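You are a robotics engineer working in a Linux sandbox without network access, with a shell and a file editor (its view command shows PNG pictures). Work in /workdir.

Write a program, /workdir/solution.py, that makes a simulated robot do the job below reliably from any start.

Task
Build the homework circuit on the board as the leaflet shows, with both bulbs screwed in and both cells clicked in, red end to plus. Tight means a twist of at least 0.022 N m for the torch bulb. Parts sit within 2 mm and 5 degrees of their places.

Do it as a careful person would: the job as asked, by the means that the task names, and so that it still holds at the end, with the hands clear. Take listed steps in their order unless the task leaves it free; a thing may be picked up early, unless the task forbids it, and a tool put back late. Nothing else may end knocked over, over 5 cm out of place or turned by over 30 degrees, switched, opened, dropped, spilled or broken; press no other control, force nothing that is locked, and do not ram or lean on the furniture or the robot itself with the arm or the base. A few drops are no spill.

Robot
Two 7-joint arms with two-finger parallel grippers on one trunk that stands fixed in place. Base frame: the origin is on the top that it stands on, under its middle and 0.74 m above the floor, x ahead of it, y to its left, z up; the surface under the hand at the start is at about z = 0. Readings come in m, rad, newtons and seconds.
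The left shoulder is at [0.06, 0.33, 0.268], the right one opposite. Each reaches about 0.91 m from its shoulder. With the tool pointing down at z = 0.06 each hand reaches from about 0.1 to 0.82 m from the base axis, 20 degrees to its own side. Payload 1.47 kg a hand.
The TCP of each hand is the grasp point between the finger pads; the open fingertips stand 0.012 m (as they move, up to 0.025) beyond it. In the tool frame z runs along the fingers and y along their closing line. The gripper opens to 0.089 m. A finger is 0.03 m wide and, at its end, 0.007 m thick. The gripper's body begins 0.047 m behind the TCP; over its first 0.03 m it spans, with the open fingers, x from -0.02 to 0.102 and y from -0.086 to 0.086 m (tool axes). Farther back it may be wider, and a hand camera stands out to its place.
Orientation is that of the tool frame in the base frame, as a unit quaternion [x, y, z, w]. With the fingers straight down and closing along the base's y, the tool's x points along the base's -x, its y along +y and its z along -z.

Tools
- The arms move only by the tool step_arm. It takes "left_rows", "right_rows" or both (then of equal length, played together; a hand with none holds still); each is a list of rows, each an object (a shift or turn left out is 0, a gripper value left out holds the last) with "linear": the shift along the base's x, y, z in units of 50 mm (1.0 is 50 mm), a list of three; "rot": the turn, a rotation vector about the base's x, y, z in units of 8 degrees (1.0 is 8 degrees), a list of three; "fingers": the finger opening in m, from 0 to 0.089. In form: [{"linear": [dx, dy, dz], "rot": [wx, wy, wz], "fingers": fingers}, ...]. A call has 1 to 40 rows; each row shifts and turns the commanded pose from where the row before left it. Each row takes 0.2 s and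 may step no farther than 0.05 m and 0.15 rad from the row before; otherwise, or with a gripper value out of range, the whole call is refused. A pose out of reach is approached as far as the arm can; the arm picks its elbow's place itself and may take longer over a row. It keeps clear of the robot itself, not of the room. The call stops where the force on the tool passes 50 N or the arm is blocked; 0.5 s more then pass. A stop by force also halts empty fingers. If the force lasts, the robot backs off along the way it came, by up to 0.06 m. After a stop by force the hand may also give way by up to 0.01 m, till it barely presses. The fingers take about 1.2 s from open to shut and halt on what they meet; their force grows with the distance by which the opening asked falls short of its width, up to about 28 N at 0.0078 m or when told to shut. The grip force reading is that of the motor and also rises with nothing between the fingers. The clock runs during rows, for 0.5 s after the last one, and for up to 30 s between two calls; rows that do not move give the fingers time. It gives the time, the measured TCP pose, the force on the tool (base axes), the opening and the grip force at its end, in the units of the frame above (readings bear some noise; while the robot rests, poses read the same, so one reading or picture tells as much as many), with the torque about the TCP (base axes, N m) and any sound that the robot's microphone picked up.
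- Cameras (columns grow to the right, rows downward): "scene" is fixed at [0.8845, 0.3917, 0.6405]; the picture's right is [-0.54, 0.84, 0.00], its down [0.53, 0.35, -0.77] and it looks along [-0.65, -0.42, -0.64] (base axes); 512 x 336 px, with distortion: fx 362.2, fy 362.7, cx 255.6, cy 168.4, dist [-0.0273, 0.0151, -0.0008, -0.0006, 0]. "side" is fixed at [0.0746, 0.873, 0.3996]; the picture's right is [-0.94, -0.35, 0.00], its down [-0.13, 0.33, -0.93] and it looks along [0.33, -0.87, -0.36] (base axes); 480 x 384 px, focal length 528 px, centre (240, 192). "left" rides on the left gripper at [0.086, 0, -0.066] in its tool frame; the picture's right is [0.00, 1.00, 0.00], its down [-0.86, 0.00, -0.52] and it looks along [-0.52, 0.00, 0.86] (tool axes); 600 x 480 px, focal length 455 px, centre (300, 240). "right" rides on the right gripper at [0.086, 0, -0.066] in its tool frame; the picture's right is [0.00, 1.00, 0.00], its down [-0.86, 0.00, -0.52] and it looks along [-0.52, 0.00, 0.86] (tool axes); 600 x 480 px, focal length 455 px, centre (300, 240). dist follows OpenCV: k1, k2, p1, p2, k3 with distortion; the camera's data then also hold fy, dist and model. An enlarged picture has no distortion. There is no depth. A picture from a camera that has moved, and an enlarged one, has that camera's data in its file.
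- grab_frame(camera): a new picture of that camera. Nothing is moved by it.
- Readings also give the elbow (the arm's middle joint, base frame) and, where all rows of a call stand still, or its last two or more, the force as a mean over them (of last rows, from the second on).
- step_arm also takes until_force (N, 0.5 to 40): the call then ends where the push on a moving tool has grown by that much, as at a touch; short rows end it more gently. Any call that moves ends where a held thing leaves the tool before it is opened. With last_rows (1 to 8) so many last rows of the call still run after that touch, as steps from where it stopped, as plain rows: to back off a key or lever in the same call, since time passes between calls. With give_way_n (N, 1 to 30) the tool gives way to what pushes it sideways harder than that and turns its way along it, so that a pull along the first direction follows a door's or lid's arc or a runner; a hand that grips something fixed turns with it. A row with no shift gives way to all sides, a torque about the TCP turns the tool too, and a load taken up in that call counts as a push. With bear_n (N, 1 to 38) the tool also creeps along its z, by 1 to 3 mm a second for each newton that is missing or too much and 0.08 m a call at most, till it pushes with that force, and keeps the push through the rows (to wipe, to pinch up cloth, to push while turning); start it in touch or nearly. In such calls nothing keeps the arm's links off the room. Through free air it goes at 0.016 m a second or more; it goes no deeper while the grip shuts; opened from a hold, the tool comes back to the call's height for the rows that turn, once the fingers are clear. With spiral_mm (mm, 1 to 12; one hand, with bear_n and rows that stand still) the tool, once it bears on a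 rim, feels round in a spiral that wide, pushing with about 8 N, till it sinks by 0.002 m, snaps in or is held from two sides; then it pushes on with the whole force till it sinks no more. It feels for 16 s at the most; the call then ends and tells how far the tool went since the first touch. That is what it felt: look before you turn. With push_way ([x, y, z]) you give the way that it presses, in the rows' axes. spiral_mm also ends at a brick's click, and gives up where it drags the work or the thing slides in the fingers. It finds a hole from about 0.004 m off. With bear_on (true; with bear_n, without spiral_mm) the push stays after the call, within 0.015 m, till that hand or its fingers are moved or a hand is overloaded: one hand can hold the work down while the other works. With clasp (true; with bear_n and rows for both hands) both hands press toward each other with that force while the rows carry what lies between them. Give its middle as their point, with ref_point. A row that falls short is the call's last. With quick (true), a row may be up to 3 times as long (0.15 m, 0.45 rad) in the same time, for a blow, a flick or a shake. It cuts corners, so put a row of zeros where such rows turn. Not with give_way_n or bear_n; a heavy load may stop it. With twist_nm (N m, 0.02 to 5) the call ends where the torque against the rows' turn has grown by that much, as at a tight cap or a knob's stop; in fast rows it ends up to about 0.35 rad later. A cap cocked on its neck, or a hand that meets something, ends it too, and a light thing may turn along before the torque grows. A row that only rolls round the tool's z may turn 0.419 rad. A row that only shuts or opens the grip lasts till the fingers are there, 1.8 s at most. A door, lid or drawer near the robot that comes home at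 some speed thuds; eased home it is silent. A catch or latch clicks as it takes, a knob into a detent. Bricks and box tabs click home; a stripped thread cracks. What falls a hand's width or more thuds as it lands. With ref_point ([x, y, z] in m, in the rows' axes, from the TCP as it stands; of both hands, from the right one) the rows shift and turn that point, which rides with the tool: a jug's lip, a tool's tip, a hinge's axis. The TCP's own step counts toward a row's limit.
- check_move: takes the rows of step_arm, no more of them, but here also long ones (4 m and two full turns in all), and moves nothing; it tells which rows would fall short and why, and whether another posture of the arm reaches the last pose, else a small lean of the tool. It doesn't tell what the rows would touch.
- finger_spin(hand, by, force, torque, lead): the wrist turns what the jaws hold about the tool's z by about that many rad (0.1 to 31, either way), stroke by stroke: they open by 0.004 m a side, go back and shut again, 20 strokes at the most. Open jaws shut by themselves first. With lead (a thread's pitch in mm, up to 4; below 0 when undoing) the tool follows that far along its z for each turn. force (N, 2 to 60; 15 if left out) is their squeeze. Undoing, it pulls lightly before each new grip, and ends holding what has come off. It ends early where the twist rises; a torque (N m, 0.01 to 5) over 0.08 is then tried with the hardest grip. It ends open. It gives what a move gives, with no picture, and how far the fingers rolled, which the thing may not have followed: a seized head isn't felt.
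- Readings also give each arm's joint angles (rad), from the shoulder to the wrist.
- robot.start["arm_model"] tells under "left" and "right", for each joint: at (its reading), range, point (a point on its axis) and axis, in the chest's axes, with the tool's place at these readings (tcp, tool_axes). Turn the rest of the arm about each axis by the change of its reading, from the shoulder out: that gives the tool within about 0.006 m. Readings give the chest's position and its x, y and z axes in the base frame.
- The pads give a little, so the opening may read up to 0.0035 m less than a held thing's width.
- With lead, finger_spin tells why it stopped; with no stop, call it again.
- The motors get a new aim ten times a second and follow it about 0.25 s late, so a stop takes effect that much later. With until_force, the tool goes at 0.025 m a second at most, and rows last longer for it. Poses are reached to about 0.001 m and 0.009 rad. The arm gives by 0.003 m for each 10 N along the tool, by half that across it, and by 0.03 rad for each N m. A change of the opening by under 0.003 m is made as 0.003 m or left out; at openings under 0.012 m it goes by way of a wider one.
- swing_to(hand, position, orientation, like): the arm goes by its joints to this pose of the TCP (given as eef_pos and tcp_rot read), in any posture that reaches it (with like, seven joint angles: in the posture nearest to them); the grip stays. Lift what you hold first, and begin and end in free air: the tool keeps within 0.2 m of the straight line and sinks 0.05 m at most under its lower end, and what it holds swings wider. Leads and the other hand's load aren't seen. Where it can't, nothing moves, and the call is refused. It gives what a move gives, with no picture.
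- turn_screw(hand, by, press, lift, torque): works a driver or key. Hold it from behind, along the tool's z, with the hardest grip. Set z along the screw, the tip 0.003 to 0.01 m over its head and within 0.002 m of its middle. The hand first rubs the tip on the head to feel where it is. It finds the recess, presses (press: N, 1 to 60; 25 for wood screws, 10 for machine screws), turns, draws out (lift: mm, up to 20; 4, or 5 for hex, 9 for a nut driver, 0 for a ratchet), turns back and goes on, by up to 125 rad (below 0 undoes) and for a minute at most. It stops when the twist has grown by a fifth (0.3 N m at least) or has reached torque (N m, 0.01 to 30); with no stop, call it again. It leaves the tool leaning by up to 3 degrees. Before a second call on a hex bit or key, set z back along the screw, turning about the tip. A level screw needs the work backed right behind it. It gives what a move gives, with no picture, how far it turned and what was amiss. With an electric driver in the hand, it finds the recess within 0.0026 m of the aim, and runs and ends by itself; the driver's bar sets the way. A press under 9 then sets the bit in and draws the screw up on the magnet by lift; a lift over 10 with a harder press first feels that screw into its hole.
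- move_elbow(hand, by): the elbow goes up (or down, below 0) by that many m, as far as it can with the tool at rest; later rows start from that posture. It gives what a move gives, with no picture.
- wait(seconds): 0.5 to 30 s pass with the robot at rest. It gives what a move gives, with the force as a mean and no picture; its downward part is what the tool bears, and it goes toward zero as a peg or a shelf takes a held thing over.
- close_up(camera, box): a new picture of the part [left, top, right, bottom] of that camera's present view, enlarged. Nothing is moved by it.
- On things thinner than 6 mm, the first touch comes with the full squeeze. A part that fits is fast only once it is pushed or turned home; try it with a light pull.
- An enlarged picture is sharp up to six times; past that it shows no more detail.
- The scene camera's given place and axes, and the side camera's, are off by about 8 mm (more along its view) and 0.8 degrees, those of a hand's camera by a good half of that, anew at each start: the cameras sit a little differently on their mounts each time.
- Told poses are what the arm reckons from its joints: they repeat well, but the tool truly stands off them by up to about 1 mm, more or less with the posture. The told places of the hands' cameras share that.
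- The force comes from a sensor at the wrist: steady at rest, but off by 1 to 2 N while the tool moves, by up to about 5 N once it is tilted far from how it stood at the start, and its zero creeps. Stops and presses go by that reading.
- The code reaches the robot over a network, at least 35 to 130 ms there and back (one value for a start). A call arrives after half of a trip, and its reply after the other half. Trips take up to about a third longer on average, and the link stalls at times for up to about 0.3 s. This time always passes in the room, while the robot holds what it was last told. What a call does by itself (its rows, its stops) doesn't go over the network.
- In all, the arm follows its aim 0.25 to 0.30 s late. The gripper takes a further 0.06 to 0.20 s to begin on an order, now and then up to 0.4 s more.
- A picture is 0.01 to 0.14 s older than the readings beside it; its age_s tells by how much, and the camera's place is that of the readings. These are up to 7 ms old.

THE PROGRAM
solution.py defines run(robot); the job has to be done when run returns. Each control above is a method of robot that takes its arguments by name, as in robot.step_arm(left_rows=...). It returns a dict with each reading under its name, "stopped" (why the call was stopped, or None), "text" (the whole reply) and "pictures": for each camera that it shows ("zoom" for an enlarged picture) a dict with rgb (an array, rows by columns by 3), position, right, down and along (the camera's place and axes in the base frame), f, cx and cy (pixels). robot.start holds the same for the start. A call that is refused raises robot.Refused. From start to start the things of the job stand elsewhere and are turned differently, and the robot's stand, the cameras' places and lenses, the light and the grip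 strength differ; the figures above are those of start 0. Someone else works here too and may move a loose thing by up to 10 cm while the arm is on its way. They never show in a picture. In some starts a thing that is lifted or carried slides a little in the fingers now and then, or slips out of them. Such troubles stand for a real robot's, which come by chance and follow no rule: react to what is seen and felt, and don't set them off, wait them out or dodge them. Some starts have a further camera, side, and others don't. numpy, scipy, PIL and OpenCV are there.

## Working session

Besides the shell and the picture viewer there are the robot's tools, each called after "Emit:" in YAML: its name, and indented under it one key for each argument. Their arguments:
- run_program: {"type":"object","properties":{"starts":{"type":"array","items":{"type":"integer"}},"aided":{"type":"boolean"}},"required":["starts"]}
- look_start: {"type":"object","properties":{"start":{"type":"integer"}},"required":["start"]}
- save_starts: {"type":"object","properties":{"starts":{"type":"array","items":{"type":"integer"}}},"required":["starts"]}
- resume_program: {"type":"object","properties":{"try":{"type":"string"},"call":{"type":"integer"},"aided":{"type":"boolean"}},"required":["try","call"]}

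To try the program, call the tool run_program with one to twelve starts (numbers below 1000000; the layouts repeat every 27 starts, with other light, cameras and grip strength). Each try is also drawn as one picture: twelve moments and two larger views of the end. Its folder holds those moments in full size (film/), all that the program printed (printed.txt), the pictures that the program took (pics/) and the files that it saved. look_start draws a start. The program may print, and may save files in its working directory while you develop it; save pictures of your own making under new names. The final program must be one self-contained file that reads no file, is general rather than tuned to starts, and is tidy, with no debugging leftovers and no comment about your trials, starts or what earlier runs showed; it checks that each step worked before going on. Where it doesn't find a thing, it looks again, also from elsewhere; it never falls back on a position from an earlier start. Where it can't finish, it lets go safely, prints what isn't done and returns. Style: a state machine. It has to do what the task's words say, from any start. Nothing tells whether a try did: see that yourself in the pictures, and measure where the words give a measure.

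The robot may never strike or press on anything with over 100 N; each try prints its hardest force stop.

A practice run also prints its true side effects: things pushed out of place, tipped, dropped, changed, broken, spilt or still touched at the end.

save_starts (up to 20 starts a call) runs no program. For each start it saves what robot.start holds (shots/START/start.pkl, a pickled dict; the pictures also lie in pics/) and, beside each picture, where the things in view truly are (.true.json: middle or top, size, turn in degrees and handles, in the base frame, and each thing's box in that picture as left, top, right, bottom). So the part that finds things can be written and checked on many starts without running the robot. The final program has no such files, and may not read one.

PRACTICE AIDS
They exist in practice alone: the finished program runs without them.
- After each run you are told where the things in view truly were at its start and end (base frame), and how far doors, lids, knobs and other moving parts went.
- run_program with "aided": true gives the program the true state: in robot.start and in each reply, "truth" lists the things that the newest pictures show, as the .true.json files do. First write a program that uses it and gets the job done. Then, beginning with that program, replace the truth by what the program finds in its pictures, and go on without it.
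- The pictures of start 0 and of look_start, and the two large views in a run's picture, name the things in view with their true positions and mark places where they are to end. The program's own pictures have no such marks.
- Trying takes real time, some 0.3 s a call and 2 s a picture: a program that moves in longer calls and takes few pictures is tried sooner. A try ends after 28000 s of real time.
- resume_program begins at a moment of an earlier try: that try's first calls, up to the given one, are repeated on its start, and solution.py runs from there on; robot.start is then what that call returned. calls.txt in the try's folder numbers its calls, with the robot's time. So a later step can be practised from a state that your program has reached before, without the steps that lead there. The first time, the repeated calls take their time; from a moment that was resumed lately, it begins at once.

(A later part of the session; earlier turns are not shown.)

```bash
cd /workdir && cat src/a_frames.py src/b_things.py src/c_kinematics.py
```

```text
"""Builds the homework circuit: blocks onto their pins, cells into their cradles, bulbs into their sockets.

The hand cameras survey the table and are calibrated on the board. A state machine then takes the parts in the
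leaflet's order. Each part is looked at before it is gripped, measured in the fingers, pushed home under force
control and checked. Lengths are in m, angles in rad, and a pose is a 4 x 4 matrix in the base frame.
"""
import itertools
from collections import Counter
from contextlib import contextmanager
from dataclasses import dataclass, field

import cv2
import numpy as np
from scipy import ndimage
from scipy.sparse.csgraph import dijkstra
from scipy.spatial.transform import Rotation

# ---------------------------------------------------------------------------------------------------------------------
# Frames
# ---------------------------------------------------------------------------------------------------------------------

DEG = np.pi / 180


def frame(position=(0, 0, 0), rotation=np.eye(3)):
    pose = np.eye(4)
    pose[:3, :3] = rotation
    pose[:3, 3] = position
    return pose


def shift(x=0.0, y=0.0, z=0.0):
    return frame((x, y, z))


def turn(x=0.0, y=0.0, z=0.0):
    """The turn with this rotation vector."""
    return frame(rotation=cv2.Rodrigues(np.array([x, y, z], float))[0])


def nudge(six):
    """The pose made of a shift and a rotation vector."""
    return shift(*six[:3]) @ turn(*six[3:])


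def inverse(pose):
    return np.linalg.inv(pose)


def apply(pose, points):
    return np.asarray(points) @ np.swapaxes(pose[..., :3, :3], -1, -2) + pose[..., None, :3, 3]


def rotation_vector(pose):
    return Rotation.from_matrix(pose[:3, :3]).as_rotvec()


def heading(pose):
    return np.arctan2(pose[1, 0], pose[0, 0])


def close_to(a, b, distance, angle):
    return np.linalg.norm(a[:3, 3] - b[:3, 3]) < distance and np.linalg.norm(rotation_vector(inverse(a) @ b)) < angle


def unit(vectors):
    return vectors / np.maximum(np.linalg.norm(vectors, axis=-1, keepdims=True), 1e-12)


@dataclass
class Box:
    pose: np.ndarray
    half: np.ndarray

    @classmethod
    def between(cls, low, high):
        low, high = np.array(low), np.array(high)
        return cls(frame((low + high) / 2), abs(high - low) / 2)

    def moved(self, pose):
        return Box(pose @ self.pose, self.half)

    def corners(self):
        return apply(self.pose, np.array(list(itertools.product((-1, 1), repeat=3))) * self.half)

    def distance(self, points):
        beyond = abs((points - self.pose[:3, 3]) @ self.pose[:3, :3]) - self.half
        return np.linalg.norm(np.maximum(beyond, 0), axis=-1) + np.minimum(beyond.max(-1), 0)

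    def hides(self, points, eye):
        """Which of the points the box hides from the eye."""
        start = (points - self.pose[:3, 3]) @ self.pose[:3, :3]
        way = unit((eye - points) @ self.pose[:3, :3]) + 1e-12
        a, b = (-self.half - start) / way, (self.half - start) / way
        return np.maximum(a, b).min(-1) > np.maximum(np.minimum(a, b).max(-1), 0) + 2e-4


# ---------------------------------------------------------------------------------------------------------------------
# The board and the parts
# ---------------------------------------------------------------------------------------------------------------------
# The board's frame lies in the middle of its top, with x toward the cradles. A part's frame lies in the middle of its
# body or its glass, with x along it: toward a cell's red end and toward a bulb's thread.

BOARD_TOP = 0.012
BOARD_HALF = np.array([0.1, 0.135])
PITCH = 0.07
STRIP_WIDTH = 0.006
STRIP_LENGTH = 0.021
CRADLES = ((0.07, 0.0), (0.07, 0.07))
CRADLE_BOXES = [Box.between((x - 0.0095, y - 0.0295, 0), (x + 0.0095, y + 0.0295, 0.0155)) for x, y in CRADLES]
CRADLE_WALLS = [Box.between((x - 0.0085, y + end * 0.026, 0), (x + 0.0085, y + end * 0.0295, 0.016))
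                for x, y in CRADLES for end in (-1, 1)]
BLOCK_HALF = np.array([0.025, 0.009, 0.008])
CELL_RADIUS = 0.007
GLASS_RADIUS = 0.0075
BULB_FOOT = 0.0203
SOCKET_RIM = 0.018
RACK_TOP = 0.013


def board_strips():
    """The node and the direction of each brass strip."""
    nodes = [np.array([i, j, 0]) * PITCH for i in (-1, 0, 1) for j in (-1.5, -0.5, 0.5, 1.5)]
    for node, other in itertools.permutations(nodes, 2):
        middle = (node + other)[:2] / 2
        if np.linalg.norm(other - node) < 1.1 * PITCH and not any(np.allclose(middle, place) for place in CRADLES):
            yield node, unit(other - node)


STRIPS = list(board_strips())


@dataclass
class Solid:
    """A convex piece of one colour."""
    colour: str
    points: np.ndarray

    def __post_init__(self):
        self.box = Box.between(self.points.min(0), self.points.max(0))


def rod(colour, axis, profile, centre=(0, 0, 0)):
    """A solid of revolution about a part's axis; the profile lists (place along the axis, radius)."""
    rings = [(along, radius * np.cos(a), radius * np.sin(a))
             for along, radius in profile for a in np.arange(0, 360, 15) * DEG]
    return Solid(colour, np.roll(rings, axis, axis=1) + centre)


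def block(colour, *fittings):
    eyelets = [rod("brass", 2, [(BLOCK_HALF[2], 0.0042)], (x, 0, 0)) for x in (-0.017, 0.017)]
    return [Solid(colour, Box(np.eye(4), BLOCK_HALF).corners()), *fittings, *eyelets]


SOLIDS = {
    "switch": block("red", rod("pale", 2, [(0.008, 0.0075), (0.011, 0.0075)]),
                    rod("pale", 2, [(0.011, 0.005), (0.018, 0.005), (0.019, 0.0045)])),
    "resistor": block("green", rod("pale", 0, [(-0.009, 0.0032), (0.009, 0.0032)], (0, 0, 0.0114))),
    "holder": block("yellow", rod("brass", 2, [(0.008, 0.007), (SOCKET_RIM, 0.007)])),
    "link": block("blue"),
    "cell": [rod("blue", 0, [(-0.025, CELL_RADIUS), (0.0098, CELL_RADIUS)]),
             rod("red", 0, [(0.0098, 0.0072), (0.023, 0.0072)])],
    "bulb": [rod("pale", 0, [(-0.0087, 0.0045), (-0.008, 0.0062), (-0.0068, 0.0072), (-0.005, GLASS_RADIUS),
                             (0.005, GLASS_RADIUS), (0.009, 0.0048)]),
             rod("pale", 0, [(0.009, 0.0045), (0.0194, 0.0045), (BULB_FOOT, 0.0036)])],
}


def lyings(kind):
    """How a part may lie on the table with its length along x: the right way up, on its sides, upside down."""
    if kind == "cell":
        return [shift(z=CELL_RADIUS)]
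    if kind == "bulb":
        return [shift(z=0.0072) @ turn(y=-3 * DEG)]
    sides = [shift(z=BLOCK_HALF[1]) @ turn(x=way * 90 * DEG) for way in (1, -1)]
    return [shift(z=BLOCK_HALF[2]), *sides] + [shift(z=BLOCK_HALF[2]) @ turn(x=np.pi)] * (kind == "link")


def extent(kind):
    """The box round a part, in its own frame."""
    points = np.concatenate([solid.points for solid in SOLIDS[kind]])
    return Box.between(points.min(0), points.max(0))


def flat_on_table(kind, pose):
    """The pose laid flat on the table if it is nearly so, else None."""
    for lying in lyings(kind):
        flat = shift(*pose[:2, 3]) @ turn(z=heading(pose)) @ lying
        if abs(extent(kind).moved(flat).corners() - extent(kind).moved(pose).corners()).max() < 0.0025:
            return flat
    return None


@dataclass(eq=False)
class Part:
    kind: str
    pose: np.ndarray

    def boxes(self):
        return [solid.box.moved(self.pose) for solid in SOLIDS[self.kind] if solid.box.half.min() > 1e-4]


@dataclass(eq=False)
class Slot:
    """A place of the circuit.

    It has the leaflet's step, its part's final pose in the board's frame, and the height above that pose at which the
    part comes to rest before it is clicked or screwed home.
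    """
    step: int
    kind: str
    pose: np.ndarray
    entry: float = 0.0
    part: Part = None
    done: bool = False

    def __str__(self):
        return f"the {self.kind} at ({self.pose[0, 3]:.3f}, {self.pose[1, 3]:.3f}) on the board"


def circuit():
    """The places in the order of the leaflet's steps."""
    along_x, along_y = np.eye(4), turn(z=-90 * DEG)
    blocks = [(2, "switch", 0.07, -0.07, along_y), (2, "resistor", -0.035, -0.035, along_x),
              (2, "holder", 0, 0, along_y), (2, "holder", -0.07, 0, along_y),
              (3, "link", 0.035, 0.105, along_x), (3, "link", 0, 0.07, along_y), (3, "link", -0.035, 0.035, along_x),
              (3, "link", 0, -0.07, along_y), (3, "link", 0.035, -0.105, along_x)]
    return ([Slot(step, kind, shift(x, y, BLOCK_HALF[2]) @ way) for step, kind, x, y, way in blocks]
            + [Slot(4, "cell", shift(x, y, 0.011) @ along_y, 0.0055) for x, y in CRADLES]
            + [Slot(4, "bulb", shift(x, y, 0.016 + BULB_FOOT) @ turn(y=90 * DEG), 0.004)
               for _, kind, x, y, _ in blocks if kind == "holder"])


NEEDED = Counter(slot.kind for slot in circuit())


# ---------------------------------------------------------------------------------------------------------------------
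# Kinematics
# ---------------------------------------------------------------------------------------------------------------------

TOOL_DOWN = turn(y=np.pi)
CAMERA_MOUNT = shift(0.0865, 0, -0.0661) @ turn(z=90 * DEG) @ turn(x=-31.14 * DEG)
WIDE_OPEN = 0.089

# Balls (x, y, z from the shoulder, radius) over the right arm's second to sixth link in the zero posture.
# The left arm is its mirror image.
LINK_BALLS = (
    [(0, 0, 0, 0.055), (0, 0.045, 0, 0.052), (0, 0.085, 0, 0.053), (0, 0.088, 0.06, 0.05), (0, 0.085, 0.125, 0.052),
     (0, 0.04, 0.125, 0.05), (0, 0, 0.125, 0.05), (0, 0, 0.18, 0.048)],
    [(0.008, 0, 0.235, 0.05), (0.052, 0.025, 0.293, 0.05), (0.052, -0.02, 0.293, 0.05)],
    [(0.052, -0.072, 0.293, 0.05), (0.015, -0.072, 0.34, 0.048), (-0.025, -0.07, 0.38, 0.05),
     (-0.025, -0.025, 0.38, 0.048), (-0.025, 0.01, 0.38, 0.046), (-0.025, 0, 0.43, 0.046)],
    [(-0.025, 0, 0.475, 0.045), (-0.025, -0.015, 0.525, 0.045), (-0.025, -0.045, 0.58, 0.042),
     (-0.025, -0.045, 0.636, 0.046)],
    [(-0.025, 0.02, 0.636, 0.047), (-0.065, 0, 0.636, 0.046)])
UPPER_ARM, LOWER_ARM = slice(0, 8), slice(19, None)


def fingertip(gap):
    """How far the fingertips stand beyond the TCP."""
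    return np.interp(gap, (0, 0.018, 0.032, 0.05, 0.089), (0.0246, 0.0252, 0.0248, 0.023, 0.0123))


def finger_boxes(gap):
    tip = fingertip(gap)
    steps = ((tip, tip - 0.012, 0.007), (tip - 0.012, tip - 0.04, 0.013), (tip - 0.04, tip - 0.075, 0.022))
    return [Box.between((-0.0155, side * gap / 2, far), (0.0155, side * (gap / 2 + thick), near))
            for side in (-1, 1) for far, near, thick in steps]


def hand_balls(gap):
    """The hand as balls (x, y, z, radius) in the tool frame."""
    tip = fingertip(gap)
    knuckle = np.array([gap / 2 + 0.009, tip - 0.047])
    crank = np.array([0.04 + 0.36 * gap, -0.04 - 0.3 * gap])
    balls = []
    for side in (-1, 1):
        balls += [(x, side * (gap / 2 + 0.0035), tip - z, 0.0035)
                  for x in (-0.0125, -0.006, 0, 0.006, 0.0125) for z in (0.003, 0.01)]
        balls += [(x, side * (gap / 2 + 0.0065), tip - z, 0.0065)
                  for x in (-0.0095, 0, 0.0095) for z in (0.018, 0.028, 0.038)]
        balls += [(x, side * y, z, 0.012) for x in (-0.007, 0.007) for y, z in np.linspace(knuckle, crank, 4)]
        balls += [(0, side * 0.026, z, radius) for z, radius in ((-0.072, 0.028), (-0.1, 0.031), (-0.13, 0.035))]
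    balls += [(0, 0, z, 0.043) for z in (-0.155, -0.185, -0.215, -0.25, -0.28)]
    balls += [(-0.04, 0, -0.09, 0.021), (-0.04, 0, -0.108, 0.021)]
    balls += [(0.095, 0, -0.079, 0.022), (0.072, 0, -0.095, 0.018), (0.048, 0, -0.11, 0.018)]
    return np.array(balls)


def angle_about(axis, a, b):
    """The turn about the axis that takes direction a toward direction b."""
    return np.arctan2(np.cross(a, b) @ axis, (a * b).sum(-1) - (a @ axis) * (b @ axis))


def two_turns(outer, inner, a, b, sign):
    """The turns about two axes at right angles that take vector a to vector b."""
    along_outer, along_inner = b @ outer, a @ inner
    rest = (a * a).sum(-1) - along_outer ** 2 - along_inner ** 2
    across = sign * np.sqrt(np.where(rest >= 0, rest, np.nan))
    middle = (along_outer[:, None] * outer + along_inner[:, None] * inner
              + across[:, None] * np.cross(outer, inner))
    return angle_about(outer, middle, b), angle_about(inner, a, middle)


def crossing(point_a, axis_a, point_b, axis_b):
    along = np.linalg.lstsq(np.stack([axis_a, -axis_b], 1), point_b - point_a, rcond=None)[0]
    return point_a + along[0] * axis_a


class Chain:
    """The seven joints of one arm, reckoned from the posture in which they all read zero."""

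    def __init__(self, start, hand):
        model = start["arm_model"][hand]
        chest = frame(start["chest position"], np.array(start["chest axes"]).T)
        self.low, self.high = np.array(model["range"]).T
        self.set_axes(apply(chest, model["point"]), unit(np.array(model["axis"]) @ chest[:3, :3].T))
        back = self.links(-np.array(model["at"]))
        self.tool = back[6] @ chest @ frame(model["tcp"], np.array(model["tool_axes"]).T)
        self.set_axes(apply(back, self.points[:, None])[:, 0], (back[:, :3, :3] @ self.axes[..., None])[..., 0])
        self.shoulder = crossing(self.points[0], self.axes[0], self.points[1], self.axes[1])
        self.wrist = crossing(self.points[4], self.axes[4], self.points[5], self.axes[5])
        self.elbow = self.points[3] + self.axes[3] * ((self.shoulder - self.points[3]) @ self.axes[3])
        self.link_balls = [np.array(balls) * (1, -np.sign(self.shoulder[1]), 1, 1) for balls in LINK_BALLS]

    def set_axes(self, points, axes):
        self.points, self.axes = points, axes
        self.twists = np.zeros((7, 4, 4))
        self.twists[:, :3, :3] = np.cross(np.eye(3), axes[:, None])
        self.twists[:, :3, 3] = np.cross(points, axes)

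    def joint(self, index, angle):
        twist, angle = self.twists[index], np.asarray(angle)[..., None, None]
        return np.eye(4) + np.sin(angle) * twist + (1 - np.cos(angle)) * (twist @ twist)

    def links(self, postures):
        """How each link has moved from the zero posture; the first index is the link."""
        return np.array(list(itertools.accumulate((self.joint(i, postures[..., i]) for i in range(7)), np.matmul)))

    def tool_pose(self, postures):
        return self.links(postures)[6] @ self.tool

    def postures(self, tool, rolls=np.arange(-170, 171, 5) * DEG):
        """All postures that give this tool pose with the last joint at one of the rolls."""
        roll = np.tile(rolls, 4)
        wrist_sign = np.repeat((1, -1, 1, -1), len(rolls))
        shoulder_sign = np.repeat((1, 1, -1, -1), len(rolls))
        sixth = tool @ inverse(self.tool) @ self.joint(6, -roll)
        span = apply(inverse(sixth), [self.shoulder])[:, 0] - self.wrist
        upper, fore = self.shoulder - self.elbow, self.wrist - self.elbow
        cosine = (upper @ upper + fore @ fore - (span * span).sum(-1)) / (2 * np.sqrt((upper @ upper) * (fore @ fore)))
        bend = angle_about(self.axes[3], fore, upper) - np.arccos(np.where(abs(cosine) <= 1, cosine, np.nan))
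        target = apply(self.joint(3, -bend), [self.shoulder])[:, 0] - self.wrist
        q5, q6 = two_turns(self.axes[4], self.axes[5], span, target, wrist_sign)
        third = (sixth @ self.joint(5, -q6) @ self.joint(4, -q5) @ self.joint(3, -bend))[:, :3, :3]
        q1, q2 = two_turns(self.axes[0], self.axes[1], np.tile(self.axes[2], (len(roll), 1)), third @ self.axes[2],
                           shoulder_sign)
        rest = (self.joint(1, -q2) @ self.joint(0, -q1))[:, :3, :3] @ third
        q3 = angle_about(self.axes[2], self.axes[1], rest @ self.axes[1])
        found = (np.stack([q1, q2, q3, bend, q5, q6, roll], 1) - self.low) % (2 * np.pi) + self.low
        return found[(found > self.low + 0.06).all(1) & (found < self.high - 0.06).all(1)]

    def nearest(self, tool, like):
        """The posture for this tool pose that is nearest to another, or None if there is none close by."""
        found = self.postures(tool, like[6] + np.arange(-20, 20.1, 1) * DEG)
        gaps = np.linalg.norm(found - like, axis=1)
        return found[gaps.argmin()] if len(found) and gaps.min() < 1.0 else None

    def strain(self, postures):
        """How awkward postures are: twisted, stretched or near a joint's stop."""
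        room = np.minimum(postures - self.low, self.high - postures)
        return (0.5 * postures[..., 2] ** 2 + 0.25 * postures[..., 4] ** 2
                + 12 * (np.maximum(0.45 - room, 0) ** 2).sum(-1) + 6 * np.maximum(1.0 - postures[..., 3], 0) ** 2
                + np.maximum(-postures[..., 5], 0))

    def balls(self, postures, in_hand):
        """Centres and radii of balls that cover the moving links and what rides on the tool."""
        links = self.links(postures)
        centres = [apply(link, balls[:, :3] + self.shoulder) for link, balls in zip(links[1:], self.link_balls)]
        centres.append(apply(links[6] @ self.tool, in_hand[:, :3]))
        return np.concatenate(centres, -2), np.concatenate([*self.link_balls, in_hand])[:, 3]
```

```bash
cd /workdir && cat src/g_room.py src/h_arm.py
```

```text
# ---------------------------------------------------------------------------------------------------------------------
# What the arms must keep clear of
# ---------------------------------------------------------------------------------------------------------------------

CLUTTER_TOP = 0.3
UNDER_SHOULDER = 0.18
CELL_SIZE = 0.004
LAYER = 0.006
WOODWORK_TOP = 0.035
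BASE_COLUMN = (0.077, 0.27)
SELF_MARGIN = 0.025
TRUNK_COLUMNS = ((0.065, 0.115), (0.025, 2.0))


def column_distance(points, place, radius, top):
    beside, above = np.linalg.norm(points[..., :2] - place, axis=-1) - radius, points[..., 2] - top
    return np.hypot(np.maximum(beside, 0), np.maximum(above, 0)) + np.minimum(np.maximum(beside, above), 0)


def silhouettes(view, boxes, margin):
    mask = np.zeros(view.rgb.shape[:2], np.uint8)
    for box in boxes:
        corners = Box(box.pose, box.half + margin).corners()
        if ((corners - view.eye) @ view.pose[:3, 2]).min() > 0.01:
            cv2.fillConvexPoly(mask, cv2.convexHull(np.round(view.project(corners)).astype(np.int32)), 1)
    return mask > 0


def woodwork(view):
    """Which pixels show wood, and which of them show a lighter wood than the table's."""
    colours = cv2.GaussianBlur(view.colours(), None, 1.0)
    hue, saturation, value = cv2.split(cv2.cvtColor(colours, cv2.COLOR_RGB2HSV))
    wood = likeness(colours, "wood") > 0.5
    if wood.sum() < 1000:
        return wood, wood
    around = cv2.blur(value * wood, (151, 151)) / (cv2.blur(wood.astype(np.float32), (151, 151)) + 1e-3)
    saturation = saturation * value / (value + 6)
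    richer, brighter = saturation - np.median(saturation[wood]), value / np.median(value[wood])
    wood &= (richer > -0.17) & ((richer < 0.06) | (brighter < 1.35))
    return wood, wood & (brighter > 1.25) & (value > 1.15 * around)


class Room:
    """The things on the table: the board and the parts as boxes, all else as heights on a grid.

    Only one arm is busy at a time; the other one keeps to its resting place.
    """

    def __init__(self):
        self.arms, self.parts, self.busy = [], [], None
        self.board = self.origin = self.places = self.heights = self.to_wood = self.field = None

    def expect(self, board):
        """Takes the table around the board to be full of things, except under the arms' shoulders."""
        self.board = board
        self.origin = np.array([-0.2, board[1, 3] - 0.8])
        self.places = self.origin + np.moveaxis(np.mgrid[:275, :400], 0, -1) * CELL_SIZE
        self.heights = np.full(self.places.shape[:2], CLUTTER_TOP)
        self.to_wood = np.ones(self.heights.shape)
        near_board = abs(self.places[..., 1] - board[1, 3]) < 0.6
        for arm in self.arms:
            offset = self.places - arm.chain.shoulder[:2]
            self.heights[(np.linalg.norm(offset, axis=-1) < 0.2) & (near_board | (offset[..., 0] < 0.1))] = UNDER_SHOULDER
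        self.measure()

    def columns(self):
        return ([(arm.chain.shoulder[:2], *BASE_COLUMN) for arm in self.arms]
                + [(np.zeros(2), *size) for size in TRUNK_COLUMNS])

    def board_boxes(self):
        plate = Box.between((*-BOARD_HALF, -BOARD_TOP), (*BOARD_HALF, 0))
        return [box.moved(self.board) for box in (plate, *CRADLE_BOXES)]

    def carve(self, views):
        """Lowers the heights wherever a view looks through to the bare table, the board or a part."""
        shape = self.heights.shape
        levels = np.arange(0.003, CLUTTER_TOP, LAYER)
        free, blocked = np.zeros((2, len(levels), *shape), np.uint8)
        bright, plain = np.zeros((2, *shape))
        known = self.board_boxes() + [box for part in self.parts for box in part.boxes()]
        for view in views:
            hidden = silhouettes(view, view.fingers(), 0.003)
            wood, lighter = woodwork(view)
            bare = cv2.erode((wood | silhouettes(view, known, 0.005)).astype(np.uint8), np.ones((5, 5))) * ~hidden
            verdict = np.dstack([bare, (bare == 0) & ~hidden]).astype(np.uint8) * 255
            for index, level in enumerate(levels):
                flat = view.plan(verdict, self.origin, CELL_SIZE, shape, level) > 128
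                free[index] += flat[..., 0]
                blocked[index] += flat[..., 1]
            bright += view.plan((lighter & ~hidden).astype(np.float32), self.origin, CELL_SIZE, shape, 0.008)
            plain += view.plan((wood & ~lighter & ~hidden).astype(np.float32), self.origin, CELL_SIZE, shape, 0.008)
        standing = np.logical_and.accumulate(free == 0)
        reach = ndimage.maximum_filter(standing, (5, 13, 13))
        solid = standing | ((free == 0) & (blocked >= 3) & reach)
        heights = (solid * (levels + LAYER / 2)[:, None, None].astype(np.float32)).max(0)
        for place, radius, _ in self.columns():
            heights[np.linalg.norm(self.places - place, axis=-1) < max(radius + 0.015, 0.05)] = 0
        self.heights = np.minimum(self.heights, heights)
        wooden = ndimage.binary_opening(ndimage.binary_closing(bright > plain, iterations=3), iterations=3)
        self.to_wood = ndimage.distance_transform_edt(~ndimage.binary_fill_holes(wooden)) * CELL_SIZE
        self.measure()

    def measure(self):
        """Tabulates the distance from the heights."""
        levels = np.arange(0, CLUTTER_TOP + 0.1, LAYER)
        squares = np.full((len(levels), *self.heights.shape), 1.0, np.float32)
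        for index, level in enumerate(levels[levels < self.heights.max()]):
            beside = cv2.distanceTransform((self.heights <= level + 1e-4).astype(np.uint8), cv2.DIST_L2, 5)
            beside = (np.clip(beside, 0.5, 100) - 0.5) * CELL_SIZE
            above = np.maximum(levels[index:] - level - LAYER, 0).astype(np.float32)
            np.minimum(squares[index:], beside ** 2 + above[:, None, None] ** 2, out=squares[index:])
        self.field = np.sqrt(squares)

    def cells(self, points):
        return np.moveaxis((points[..., :2] - self.origin) / CELL_SIZE, -1, 0)

    def wood_distance(self, points):
        """How far points are, seen from above, from the low wooden things that the heights leave out."""
        return ndimage.map_coordinates(self.to_wood, self.cells(points), order=1, mode="nearest")

    def clearance(self, centres, radii, ignore=()):
        """How far each ball keeps from the table and from the things on it."""
        levels = centres[..., 2]
        room = ndimage.map_coordinates(self.field, [levels / LAYER, *self.cells(centres)], order=1, mode="nearest")
        room = np.minimum(room, levels)
        low = levels - radii < 0.09
        points = centres[low]
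        if len(points):
            near = np.hypot(self.wood_distance(points), np.maximum(points[:, 2] - WOODWORK_TOP, 0))
            near[np.broadcast_to(radii, low.shape)[low] < 0.015] = 1.0
            span = Box.between(points.min(0), points.max(0))
            parts = [part for part in self.parts if part not in ignore and span.distance(part.pose[:3, 3]) < 0.1]
            for box in self.board_boxes() + [box for part in parts for box in part.boxes()]:
                near = np.minimum(near, box.distance(points))
            room[low] = np.minimum(room[low], near)
        return room - radii

    def fixed_clearance(self, centres, radii):
        """How far each ball keeps from the arms' bases and from the trunk."""
        return np.min([column_distance(centres, *column) for column in self.columns()], axis=0) - radii

    def arm_clearance(self, arm, postures, in_hand, ignore):
        centres, radii = arm.chain.balls(postures, in_hand)
        room = self.clearance(centres, radii, ignore).min(1)
        room = np.minimum(room, self.fixed_clearance(centres, radii)[:, UPPER_ARM.stop:].min(1))
        pairs = [(centres[:, LOWER_ARM], radii[LOWER_ARM], centres[:, UPPER_ARM], radii[UPPER_ARM])]
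        pairs += [(centres, radii, *other.chain.balls(other.rest[None], hand_balls(other.gap)[::3]))
                  for other in self.arms if other is not arm]
        for a, a_radii, b, b_radii in pairs:
            squares = (a * a).sum(-1)[..., None] + (b * b).sum(-1)[:, None] - 2 * a @ np.swapaxes(b, 1, 2)
            room = np.minimum(room, (np.sqrt(np.maximum(squares, 0)) - a_radii[:, None] - b_radii).min((1, 2))
                              - SELF_MARGIN)
        return room


# ---------------------------------------------------------------------------------------------------------------------
# Moving an arm
# ---------------------------------------------------------------------------------------------------------------------

ROW_SHIFT = 0.05
ROW_TURN = 8 * DEG
JOINT_EFFORT = np.array([1.0, 1.0, 0.8, 0.8, 0.5, 0.5, 0.3])
ROUTE_ROOM = 0.02
AMONG_PARTS = 0.08
NO_LOAD = np.zeros((0, 4))


class Trouble(Exception):
    """A step did not work."""


class NoRoute(Trouble):
    """An arm cannot be sent where it is wanted."""


class Arm:
    def __init__(self, robot, hand, room):
        self.robot, self.hand, self.room = robot, hand, room
        self.chain = Chain(robot.start, hand)
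        self.camera = Camera()
        self.reply = robot.start
        self.aim = self.tool
        self.load = NO_LOAD
        self.rest = self.posture
        self.dice = np.random.default_rng(0)
        room.arms.append(self)

    def reading(self, name):
        return np.array(self.reply[f"{self.hand}_{name}"])

    @property
    def tool(self):
        return frame(self.reading("eef_pos"), Rotation.from_quat(self.reading("tcp_rot")).as_matrix())

    @property
    def posture(self):
        return self.reading("joint angles")

    @property
    def gap(self):
        return float(self.reading("finger_gap"))

    def call(self, control, **arguments):
        try:
            self.reply = getattr(self.robot, control)(**arguments)
        except self.robot.Refused as refusal:
            raise NoRoute(f"{control} was refused: {refusal}") from refusal
        return self.reply["stopped"]

    def step(self, rows, **options):
        return self.call("step_arm", **{f"{self.hand}_rows": rows}, **options)

    def rows(self, tools):
        return [{"linear": list((b - a)[:3, 3] / ROW_SHIFT), "rot": list(rotation_vector(b @ inverse(a)) / ROW_TURN)}
                for a, b in zip([self.aim, *tools], tools)]

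    def follow(self, tools, **options):
        """Moves the tool through these poses, and tells whether it got to the last."""
        stopped = self.step(self.rows(tools) + [{}], **options)
        arrived = not stopped and close_to(self.tool, tools[-1], 0.004, 3 * DEG)
        self.aim = tools[-1] if arrived else self.tool
        return arrived

    def line(self, goal, stride=0.015, **options):
        way, spin = (goal - self.aim)[:3, 3], rotation_vector(goal @ inverse(self.aim))
        count = int(np.clip(np.ceil(max(np.linalg.norm(way) / stride, np.linalg.norm(spin) / 0.1)), 1, 36))
        shares = np.linspace(0, 1, count + 1)[1:]
        return self.follow([shift(*share * way) @ self.aim @ turn(*share * spin @ self.aim[:3, :3]) for share in shares],
                           **options)

    def lift(self, height):
        return self.line(shift(z=height) @ self.aim, stride=0.01)

    def rise(self):
        """Goes straight up if the fingers are down among the parts."""
        if self.tool[2, 3] < AMONG_PARTS:
            self.lift(AMONG_PARTS + 0.005 - self.tool[2, 3])

    def lower(self, goal, force, stride=0.004):
        """Moves gently toward the goal till it is there or the push has grown by this force."""
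        return self.line(goal, stride, until_force=force)

    def set_fingers(self, gap):
        self.step([{"fingers": float(gap)}])
        self.step([{}] * 2)

    def look(self):
        return View(self.robot.grab_frame(camera=self.hand)["pictures"][self.hand], self.camera, self.gap)

    def clearance(self, postures, gap=None, ignore=()):
        """By how much the arm and its load keep clear of everything in each posture."""
        in_hand = np.vstack([hand_balls(self.gap if gap is None else gap), self.load])
        return self.room.arm_clearance(self, postures, in_hand, ignore)

    def best_posture(self, tool, gap=None, room=0.0, ignore=()):
        """The easiest clear posture for a tool pose and its cost, or None."""
        postures = self.chain.postures(tool)
        costs = self.chain.strain(postures) + 0.15 * np.linalg.norm((postures - self.posture) * JOINT_EFFORT, axis=1)
        order = costs.argsort()[:40:2]
        clear = order[self.clearance(postures[order], gap, ignore) >= room] if len(order) else order
        return (postures[clear[0]], costs[clear[0]]) if len(clear) else None

    def waypoints(self, start, goal):
        """Postures by way of which the arm may go: its ends lifted, and others strewn between them."""
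        lifted = []
        for posture in (start, goal):
            for _ in range(8):
                posture = self.chain.nearest(shift(z=0.04) @ self.chain.tool_pose(posture), posture)
                if posture is None:
                    break
                lifted.append(posture)
        ends = np.array([start, goal] + lifted)
        a, b = ends[self.dice.integers(len(ends), size=(2, 160))]
        strewn = a + (b - a) * self.dice.random((160, 1)) + self.dice.normal(size=(160, 7)) * np.geomspace(
            0.1, 0.7, 160)[:, None]
        strewn = np.clip(strewn, self.chain.low + 0.15, self.chain.high - 0.15)
        return np.vstack([ends, strewn[self.clearance(strewn) >= ROUTE_ROOM]])

    def route(self, goal):
        """Postures joined by clear straight stretches that lead to the goal posture, the lower the better."""
        nodes = np.array([self.posture, goal])
        ends = self.chain.tool_pose(nodes)[:, :3, 3]
        slack = np.minimum(self.clearance(nodes), 0) - 0.001

        def is_clear(a, b):
            postures = np.linspace(a, b, 3 + int(np.linalg.norm((b - a) * JOINT_EFFORT) / 0.025))
            away = np.linalg.norm(self.chain.tool_pose(postures)[:, None, :3, 3] - ends, axis=-1)
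            return (self.clearance(postures) >= np.minimum((slack + 0.15 * away).min(1), ROUTE_ROOM)).all()

        if is_clear(*nodes):
            return nodes
        nodes = self.waypoints(*nodes)
        tools = self.chain.tool_pose(nodes)
        toll = 0.1 + 2 * tools[:, 2, 3] * (len(self.load) > 0) + 0.5 * (1 + tools[:, 2, 2])
        costs = np.linalg.norm((nodes[:, None] - nodes) * JOINT_EFFORT, axis=-1) + toll[:, None] + toll
        checked = {}
        for _ in range(600):
            before = dijkstra(costs, indices=0, return_predecessors=True)[1]
            if before[1] < 0:
                break
            path = [1]
            while path[0] != 0:
                path.insert(0, before[path[0]])
            for leg in zip(path, path[1:]):
                checked[leg] = checked.get(leg) or is_clear(*nodes[list(leg)])
                if not checked[leg]:
                    costs[leg] = costs[leg[::-1]] = np.inf
                    break
            else:
                return nodes[path]
        raise NoRoute("there is no clear way for the arm")

    def hop(self, posture):
        """Goes to a posture close by, by the joints or else by rows, and tells whether the arm has taken it."""
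        tool = self.chain.tool_pose(posture)
        try:
            stopped = self.call("swing_to", hand=self.hand, position=list(tool[:3, 3]), like=list(posture),
                                orientation=list(Rotation.from_matrix(tool[:3, :3]).as_quat()))
            self.aim = self.tool if stopped else tool
        except NoRoute:
            tools = self.chain.tool_pose(np.linspace(self.posture, posture, 31)[1:])
            if "every row is in reach" not in self.robot.check_move(**{f"{self.hand}_rows": self.rows(tools)})["text"]:
                raise
            stopped = not self.follow(tools)
        if stopped:
            raise Trouble(f"the {self.hand} arm did not get to where it was sent: {self.reply['stopped']}")
        return abs(self.posture - posture).max() < 0.2

    def travel(self, goal):
        """Goes to a posture in hops so short that the arm keeps to a checked route."""
        for _ in range(3):
            nodes = self.route(goal)
            if self.room.busy not in (None, self):
                self.room.busy.park()
            self.room.busy = self
            hops = [posture for a, b in zip(nodes, nodes[1:])
                    for posture in np.linspace(a, b, 2 + int(np.linalg.norm((b - a) * JOINT_EFFORT) / 0.7))[1:]]
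            if all(map(self.hop, hops)) or close_to(self.aim, self.chain.tool_pose(goal), 0.001, DEG):
                return
        raise NoRoute(f"the {self.hand} arm does not keep to its route")

    def go_to_best(self, choices, room=ROUTE_ROOM):
        """Goes to the best that it can reach of these (tool pose, penalty), and tells whether there was one."""
        ranked = []
        for tool, penalty in choices:
            if len(ranked) < 3 or penalty < ranked[2][0]:
                found = self.best_posture(tool, room=room)
                ranked = sorted(ranked + [(found[1] + penalty, found[0])] if found else ranked, key=lambda item: item[0])
        for _, posture in ranked[:3]:
            try:
                self.travel(posture)
                return True
            except NoRoute:
                continue
        return False

    def find_rest(self):
        """Goes up, and out to the arm's own side as far as there is room, and makes that its resting place."""
        side, stand = np.sign(self.chain.shoulder[1]), shift(*self.chain.shoulder[:2])
        choices = [(stand @ turn(z=side * out * DEG) @ shift(0.38, 0, 0.4) @ turn(z=np.pi) @ TOOL_DOWN, (80 - out) / 100)
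                   for out in range(80, -21, -20)]
        if not self.go_to_best(choices):
            raise Trouble(f"the {self.hand} arm finds no way to a resting place")
        self.rest, self.room.busy = self.posture, None

    def park(self):
        if self.room.busy is self:
            self.travel(self.rest)
            self.rest, self.room.busy = self.posture, None

    def aim_camera(self, eyes, target, rolls=np.arange(0, 360, 30) * DEG):
        """Takes the camera to the best of these (place, penalty) from which it can look at the target."""
        choices = []
        for (eye, penalty), roll in itertools.product(eyes, rolls):
            along = unit(target - eye)
            right = unit(np.cross(along, (np.cos(roll), np.sin(roll), 0)))
            tool = frame(eye, np.stack([right, np.cross(along, right), along], 1)) @ inverse(CAMERA_MOUNT)
            choices.append((tool, penalty + 1 + tool[2, 2]))
        return self.go_to_best(sorted(choices, key=lambda choice: choice[1]))
```

```bash
cd /workdir && cat src/i_plan.py src/j_scout.py
```

```text
# ---------------------------------------------------------------------------------------------------------------------
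# Choosing how to move a part
# ---------------------------------------------------------------------------------------------------------------------

HOVER = 0.055
FINGER_ROOM = 0.0045
EASY = 4.0


@dataclass(frozen=True)
class Grip:
    """A way to take a lying part: by its sides or its ends, from either way, leaning and off its middle.

    A shallow grip keeps the fingertips above the rack's pegs.
    """
    by_ends: bool
    flipped: bool
    lean: int
    offset: float
    shallow: bool = False

    def width(self, part):
        if part.kind == "bulb":
            return BULB_FOOT + 0.0087 if self.by_ends else 2 * GLASS_RADIUS
        if self.by_ends:
            return 2 * BLOCK_HALF[0]
        return 2 * (CELL_RADIUS if part.kind == "cell" else BLOCK_HALF[1 if abs(part.pose[2, 2]) > 0.7 else 2])

    def opening(self, part):
        return self.width(part) + 2 * FINGER_ROOM

    def tool(self, part):
        """The tool pose that puts the pads on the part, with the fingertips just clear of what it lies on."""
        lean = self.lean * DEG
        middle = part.pose @ shift(0.0058 if part.kind == "bulb" and self.by_ends else 0)
        slope = 0 if part.kind == "bulb" else -np.arcsin(part.pose[2, 0])
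        footprint = shift(*middle[:3, 3]) @ turn(z=heading(part.pose)) @ turn(y=slope)
        depth = middle[2, 3] - RACK_TOP - 0.0008 if self.shallow else 0.006 if self.lean else 0.0042
        pad_x = -0.0107 * np.clip(self.lean / 35, -1, 1)
        pad_z = fingertip(self.width(part)) - (depth - (0.0155 - abs(pad_x)) * abs(np.sin(lean))) / np.cos(lean)
        return (footprint @ turn(z=np.pi * (self.flipped + self.by_ends / 2)) @ shift(self.offset) @ turn(y=lean)
                @ TOOL_DOWN @ shift(-pad_x, 0, -pad_z))

    def cost(self):
        return 0.5 * self.by_ends + self.shallow + 60 * abs(self.offset) + 0.025 * abs(self.lean)

    def fits_slot(self, part):
        """Whether a part taken this way can go straight to its place."""
        if self.by_ends:
            return False
        if part.kind == "bulb":
            return self.flipped and self.lean >= 50
        if part.kind == "cell":
            return self.lean == 0 and abs(self.offset) < 0.008
        return part.pose[2, 2] > 0.9 and abs(self.lean) <= 30 and abs(self.offset) < 0.008


def grips(part):
    if part.kind == "bulb":
        sides = [Grip(False, flipped, lean, 0.0) for flipped in (False, True) for lean in (0, 15, -15, 30, -30)]
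        sides += [Grip(False, True, lean, 0.0) for lean in (55, 50, 60)]
        sides += [Grip(False, flipped, 0, offset) for flipped in (False, True) for offset in (0.009, -0.009)]
    else:
        sides = [Grip(False, flipped, lean, offset) for flipped in (False, True) for lean in (0, 15, -15, 30, -30)
                 for offset in (0.0, 0.006, -0.006, 0.014, -0.014)]
    ends = [Grip(True, flipped, lean, offset) for flipped in (False, True) for lean in (0, 20, -20, 30, -30, 45)
            for offset in ((0.0, 0.006, -0.006, 0.011, -0.011) if lean == 0 else (0.0,))]
    if abs(part.pose[2, 3] - RACK_TOP) < 0.0025:
        ends += [Grip(True, grip.flipped, 0, grip.offset, shallow=True) for grip in ends if grip.lean == 0]
    return sorted(sides + ends, key=Grip.cost)


@dataclass
class Stance:
    """A clear tool pose, with the posture from which the hand goes straight down to it."""
    tool: np.ndarray
    hover: np.ndarray
    cost: float


@dataclass
class Move:
    """A part's way to its slot, or to a free spot on the table if there is no slot."""
    arm: Arm
    part: Part
    grip: Grip
    pick: Stance
    goal: np.ndarray
    place: Stance
    slot: Slot = None

    @property
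    def cost(self):
        return self.pick.cost + self.place.cost + min(self.grip.cost(), 1.0)


class Planner:
    def __init__(self, room):
        self.room = room
        self.failures = []

    @contextmanager
    def attempt(self, tool):
        """Counts a tool pose as failed, so that other ones are preferred, unless the block runs to its end."""
        self.failures.append(tool)
        yield
        self.failures.pop()

    def hand_cost(self, tool, gap, ignore):
        """What it costs to have the hand at a pose: nothing in the open, and None where it would touch."""
        balls = hand_balls(gap)
        centres, radii = apply(tool, balls[:, :3]), balls[:, 3]
        room = np.minimum(self.room.clearance(centres, radii, ignore), self.room.fixed_clearance(centres, radii))
        body = radii > 0.015
        if room.min() < 0.0008 or room[body].min() < 0.004:
            return None
        failed = sum(3 * close_to(tool, failure, 0.005, 12 * DEG) + close_to(tool, failure, 0.025, 25 * DEG)
                     for failure in self.failures)
        return 100 * max(0.025 - room[body].min(), 0) + 400 * max(0.003 - room.min(), 0) + failed

    def peg_cost(self, part, grip):
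        """What it costs that the fingertips may come down beside a peg of the rack and pinch it with the part."""
        balls = hand_balls(grip.opening(part))
        tips = apply(grip.tool(part), balls[balls[:, 3] < 0.005, :3])
        if grip.shallow or self.room.wood_distance(tips).min() > 0.005:
            return 0.0
        return 6.0 if flat_on_table(part.kind, part.pose) is None else 1.5

    def stance(self, arm, tool, gap, ignore):
        cost = self.hand_cost(tool, gap, ignore)
        found = cost is not None and arm.best_posture(tool, gap, 0.0008, ignore)
        if not found:
            return None
        way_up = [found[0]]
        for height in np.linspace(0, HOVER, 5)[1:]:
            way_up.append(arm.chain.nearest(shift(z=height) @ tool, way_up[-1]))
            if way_up[-1] is None:
                return None
        if arm.clearance(np.array(way_up), gap, ignore).min() < 0.0008:
            return None
        swivel = np.linalg.norm(way_up[-1] - way_up[0])
        return Stance(tool, way_up[-1], cost + max(arm.chain.strain(way_up[0]), arm.chain.strain(way_up[-1])) + swivel)

    def picks(self, part, usable):
        for grip, arm in itertools.product(filter(usable, grips(part)), self.room.arms):
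            stance = self.stance(arm, grip.tool(part), grip.opening(part), (part,))
            if stance:
                stance.cost += self.peg_cost(part, grip)
                yield arm, grip, stance

    def seats(self, slot):
        """The poses in which a part fills a slot."""
        seat = self.room.board @ slot.pose
        if slot.kind == "bulb":
            return [seat @ turn(x=roll) for roll in np.arange(0, 360, 20) * DEG]
        return [seat] if slot.kind == "cell" else [seat, seat @ turn(z=np.pi)]

    def placing(self, arm, part, hold, gap, slot):
        """The best (seat, stance) for putting a held part into a slot, or None."""
        stances = [(seat, self.stance(arm, shift(z=slot.entry) @ seat @ inverse(hold), gap, (part,)))
                   for seat in self.seats(slot)]
        return min((item for item in stances if item[1]), key=lambda item: item[1].cost, default=None)

    def direct(self, part, slot, placings=None):
        """The best move that takes a part straight to its slot, or None."""
        best, placings = None, {} if placings is None else placings
        for arm, grip, pick in self.picks(part, lambda grip: grip.fits_slot(part)):
            if best and best.cost < min(grip.cost(), 1.0) + 0.7:
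                break
            if (arm, grip) not in placings:
                hold = inverse(pick.tool) @ part.pose
                placings[arm, grip] = self.placing(arm, part, hold, grip.opening(part), slot)
            if placings[arm, grip]:
                move = Move(arm, part, grip, pick, *placings[arm, grip], slot)
                best = move if best is None or move.cost < best.cost else best
        return best

    def free_spots(self, part):
        """Roomy places on the table, those on the part's way to the board first."""
        middle = self.room.board[:3, 3]
        spots = np.array([(x, middle[1] + y, 0.012) for x in np.arange(0.1, 0.5, 0.02) for y in np.arange(-0.44, 0.45, 0.02)])
        ring = [spots + (0.03 * np.cos(a), 0.03 * np.sin(a), 0.003) for a in np.arange(0, 360, 30) * DEG]
        room = self.room.clearance(np.stack([spots + (0, 0, 0.003), *ring], 1), 0.0, (part,)).min(1)
        body = self.room.fixed_clearance(spots + (0, 0, 0.08), 0.0)
        spots = spots[(room > 0.012) & (body > 0.08) & (self.room.wood_distance(spots) > 0.04)]
        costs = np.linalg.norm(spots - middle, axis=1) + 0.4 * np.linalg.norm(spots - part.pose[:3, 3], axis=1)
        chosen = []
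        for spot in spots[costs.argsort()]:
            if all(np.linalg.norm(spot - other) > 0.05 for other in chosen):
                chosen.append(spot)
        return chosen[:16]

    def by_way_of_table(self, part, slot, picks):
        """The best move that lays a part where it can be taken to its slot more easily, and what both will cost."""
        best, placings = (None, np.inf), {}
        ways = lyings(part.kind)[1:3] if part.pose[2, 2] < -0.7 else lyings(part.kind)[:1]
        for spot, lying in itertools.product(self.free_spots(part) if picks else (), ways):
            for yaw in np.arange(0, 360, 30) * DEG:
                laid = Part(part.kind, shift(*spot[:2]) @ turn(z=yaw) @ lying)
                moves = [Move(arm, part, grip, pick, laid.pose, place) for arm, grip, pick in picks
                         for place in [self.stance(arm, laid.pose @ inverse(part.pose) @ pick.tool,
                                                   grip.opening(part), (part,))] if place]
                move = min(moves, key=lambda move: move.cost, default=None)
                if move is None or move.cost > best[1]:
                    continue
                onward = self.direct(laid, slot, placings) if abs(lying[2, 2]) > 0.7 else move
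                if onward and move.cost + onward.cost < best[1]:
                    best = (move, move.cost + onward.cost)
            if best[0] and best[1] < best[0].pick.cost + EASY:
                break
        return best

    def easiest_picks(self, part):
        upright = part.kind in ("cell", "bulb") or part.pose[2, 2] > 0.7
        picks = sorted(self.picks(part, lambda grip: abs(grip.lean) <= 30 if upright else grip.by_ends and grip.lean > 30),
                       key=lambda pick: pick[2].cost + pick[1].cost())
        return [pick for arm in self.room.arms for pick in [pick for pick in picks if pick[0] is arm][:3]]

    def from_above(self, place, gap, yaws, part):
        """The best (arm, stance) that has the fingertips at a place on a part, pointing down, or None."""
        tools = [shift(*place) @ shift(z=fingertip(gap)) @ turn(z=yaw) @ TOOL_DOWN for yaw in yaws]
        found = [(arm, self.stance(arm, tool, gap, (part,))) for arm in self.room.arms for tool in tools]
        return min((item for item in found if item[1]), default=None,
                   key=lambda item: item[1].cost + (item[0] is not self.room.busy))

    def plan(self, parts, slot):
        """The next move toward filling a slot with one of these parts, or None."""
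        moves = [move for move in (self.direct(part, slot) for part in parts) if move]
        best = min(moves, key=lambda move: move.cost, default=None)
        if best and best.cost < EASY:
            return best
        for part in parts:
            detour, cost = self.by_way_of_table(part, slot, self.easiest_picks(part))
            if detour and (best is None or cost + 1.0 < best.cost):
                return detour
        return best


# ---------------------------------------------------------------------------------------------------------------------
# Looking about
# ---------------------------------------------------------------------------------------------------------------------

BEARINGS = np.array([0, 120, 240, 60, 180, 300]) * DEG
SWEEPS = 4
CLOSE_REACHES = (0.004, 0.002, 0.001, 0.001)
STEADY_SPREAD = np.array([0.0003, 0.0005, 0.00003, 0.0005, 0.0005, 0.0005])
SLID_SPREAD = np.array([0.005, 0.0005, 0.001, 0.0005, 0.1, 0.0005])


def beside(target, bearing, distance, height):
    return target + (distance * np.cos(bearing), distance * np.sin(bearing), height)


class Scout:
    """Takes the hand cameras about the table and keeps the room up to date with what they show."""

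    def __init__(self, robot, room):
        self.robot, self.room = robot, room
        self.board_fits = []

    def rough_board(self):
        """The board's rough pose from the first camera that shows it, or None."""
        for name in sorted(self.robot.start["pictures"], key=lambda name: name != "scene"):
            for picture in (self.robot.start["pictures"][name], self.robot.grab_frame(camera=name)["pictures"][name]):
                pose, score = find_board(View(picture, Camera()))
                if score > 0.45:
                    return pose
        return None

    def view(self, arm, target, eye, roll=None, give=(0, 0.1, -0.1, 0.2, 0.3)):
        """A view of the target from about this eye, which may give toward the arm's base, or None."""
        toward = unit((arm.chain.shoulder - target) * (1, 1, 0))
        eyes = [(eye + toward * way, 6 * abs(way)) for way in give]
        rolls = np.arange(0, 360, 30) * DEG if roll is None else roll + np.arange(-30, 31, 15) * DEG
        if not arm.aim_camera(eyes, target, rolls):
            return None
        if arm.gap < 0.08 and arm.clearance(arm.posture[None], WIDE_OPEN)[0] > 0.01:
            arm.set_fingers(WIDE_OPEN)
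        return arm.look()

    def views(self, sights):
        """Views for these (target, eye), each by the nearer arm or else by the farther one."""
        def rank(eye):
            return sorted(self.room.arms, key=lambda arm: np.linalg.norm(arm.chain.shoulder - eye))

        taken = []
        for target, eye in sorted(sights, key=lambda sight: rank(sight[1])[0] is not self.room.busy):
            view = next(filter(None, (self.view(arm, target, eye) for arm in rank(eye))), None)
            taken += [view] if view else []
        return taken

    def board_views(self, arm, distance, height, fit, give):
        """Fits of the board in up to three views that are turned well apart."""
        middle, fits = self.room.board[:3, 3], []
        for bearing in BEARINGS:
            view = len(fits) < 3 and self.view(arm, middle, beside(middle, bearing, distance, height), bearing, give)
            fits += filter(None, [view and fit(view)])
        return fits

    def calibrate_from_afar(self):
        self.board_fits = []
        for arm in self.room.arms:
            fits = self.board_views(arm, 0.1, 0.46, lambda view: sight_board(view, self.room.board), (0, 0.1, -0.1, 0.2, 0.3))
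            if len(fits) < 2:
                raise Trouble(f"the {arm.hand} camera did not see the board well enough")
            self.board_fits += fits
        self.room.board = calibrate(self.board_fits)
        return [fit.edges[0].view for fit in self.board_fits]

    def calibrate_closely(self):
        for arm in sorted(self.room.arms, key=lambda arm: arm is not self.room.busy):
            self.board_fits += self.board_views(arm, 0.1, 0.17, self.board_in, (0,))
        self.room.board = calibrate(self.board_fits)

    def board_in(self, view, held=()):
        """The board's fit in a close view, or None if too little of it shows."""
        hiders = [box for part in [*self.room.parts, *held] for box in part.boxes()]
        fit = fit_board(view, self.room.board, [0.002] * 3 + [0.005] * 3, CLOSE_REACHES, hiders)
        return fit if fit.share > 0.6 else None

    def sweep(self, round_):
        """Views that cover the table about the board, from other places in each round."""
        middle, odd = self.room.board[1, 3], round_ % 2
        columns = middle + (np.arange(5 - odd) - 2 + odd / 2) * 0.22
        rows = (0.12, 0.42) if odd else (0.1, 0.32, 0.53)
        targets = [np.array([x, y, 0]) for index, y in enumerate(columns) for x in rows[::(-1) ** index]]
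        sights = [(target, beside(target, 2.0 * round_, 0.05 * round_, 0.5)) for target in targets]
        if round_ == 0:
            sights += [(np.array([0.5, y, 0]), np.array([0.72, y, 0.48])) for y in columns[1:-1]]
        return self.views(sights)

    def circle(self, place):
        """Views of one place from all round."""
        return self.views([(place, beside(place, bearing, 0.1, 0.3)) for bearing in BEARINGS[:3]])

    def missing(self):
        return NEEDED - Counter(part.kind for part in self.room.parts)

    def add_parts(self, views, fallen, strict=True):
        """Puts the missing parts that these views show into the room, and tells whether all are there now."""
        for level in (0.0, 0.016):
            for kind, count in self.missing().items():
                least = 0.85 if strict and kind == "bulb" else 0.65
                self.room.parts += find_parts(kind, count, views, self.room.parts, level, fallen, least)
        return not self.missing()

    def complete(self, views, first_round, fallen):
        """Adds to the views till they show every part."""
        for round_ in range(first_round, SWEEPS):
            if self.add_parts(views, fallen, strict=round_ < 2):
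                return True
            views += self.sweep(round_)
        return self.add_parts(views, fallen=True, strict=False)

    def part_in(self, view, part, pose, spread):
        """A part's pose as a close view shows it, or None if it is not about at the pose."""
        hiders = [box for other in self.room.parts if other is not part for box in other.boxes()]
        hiders += [box.moved(self.room.board) for box in CRADLE_WALLS]
        fit = fit_part(part.kind, [view], pose, spread, CLOSE_REACHES, hiders)
        return fit.pose if sureness(part.kind, fit, hiders)[0] > 0.55 else None

    def height_in(self, slot, views):
        """How far above its final pose the views show a slot's part, or None if they show none in the slot."""
        heights = []
        for view in views:
            fit = self.board_in(view)
            seat = (fit.pose if fit else self.room.board) @ slot.pose
            spread = np.append(abs(seat[:3, :3].T) @ (0.0003, 0.0003, 0.004), [0.005] * 3)
            pose = self.part_in(view, slot.part or Part(slot.kind, seat), shift(z=slot.entry / 2) @ seat, spread)
            if pose is not None and np.linalg.norm((pose - seat)[:2, 3]) < 0.002:
                heights.append((pose - seat)[2, 3])
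        return np.median(heights) if heights else None


def hold_in(view, kind, hold):
    """A held part's pose in the tool frame. The pads keep it in their plane, but it may have slid and pitched."""
    steady = fit_part(kind, [view], view.tool @ hold, STEADY_SPREAD, (0.002, 0.001))
    slid = fit_part(kind, [view], view.tool @ hold, SLID_SPREAD, (0.008, 0.005, 0.002, 0.001))
    return inverse(view.tool) @ (slid if slid.hits()[0] > 1.15 * steady.hits()[0] + 3 else steady).pose
```

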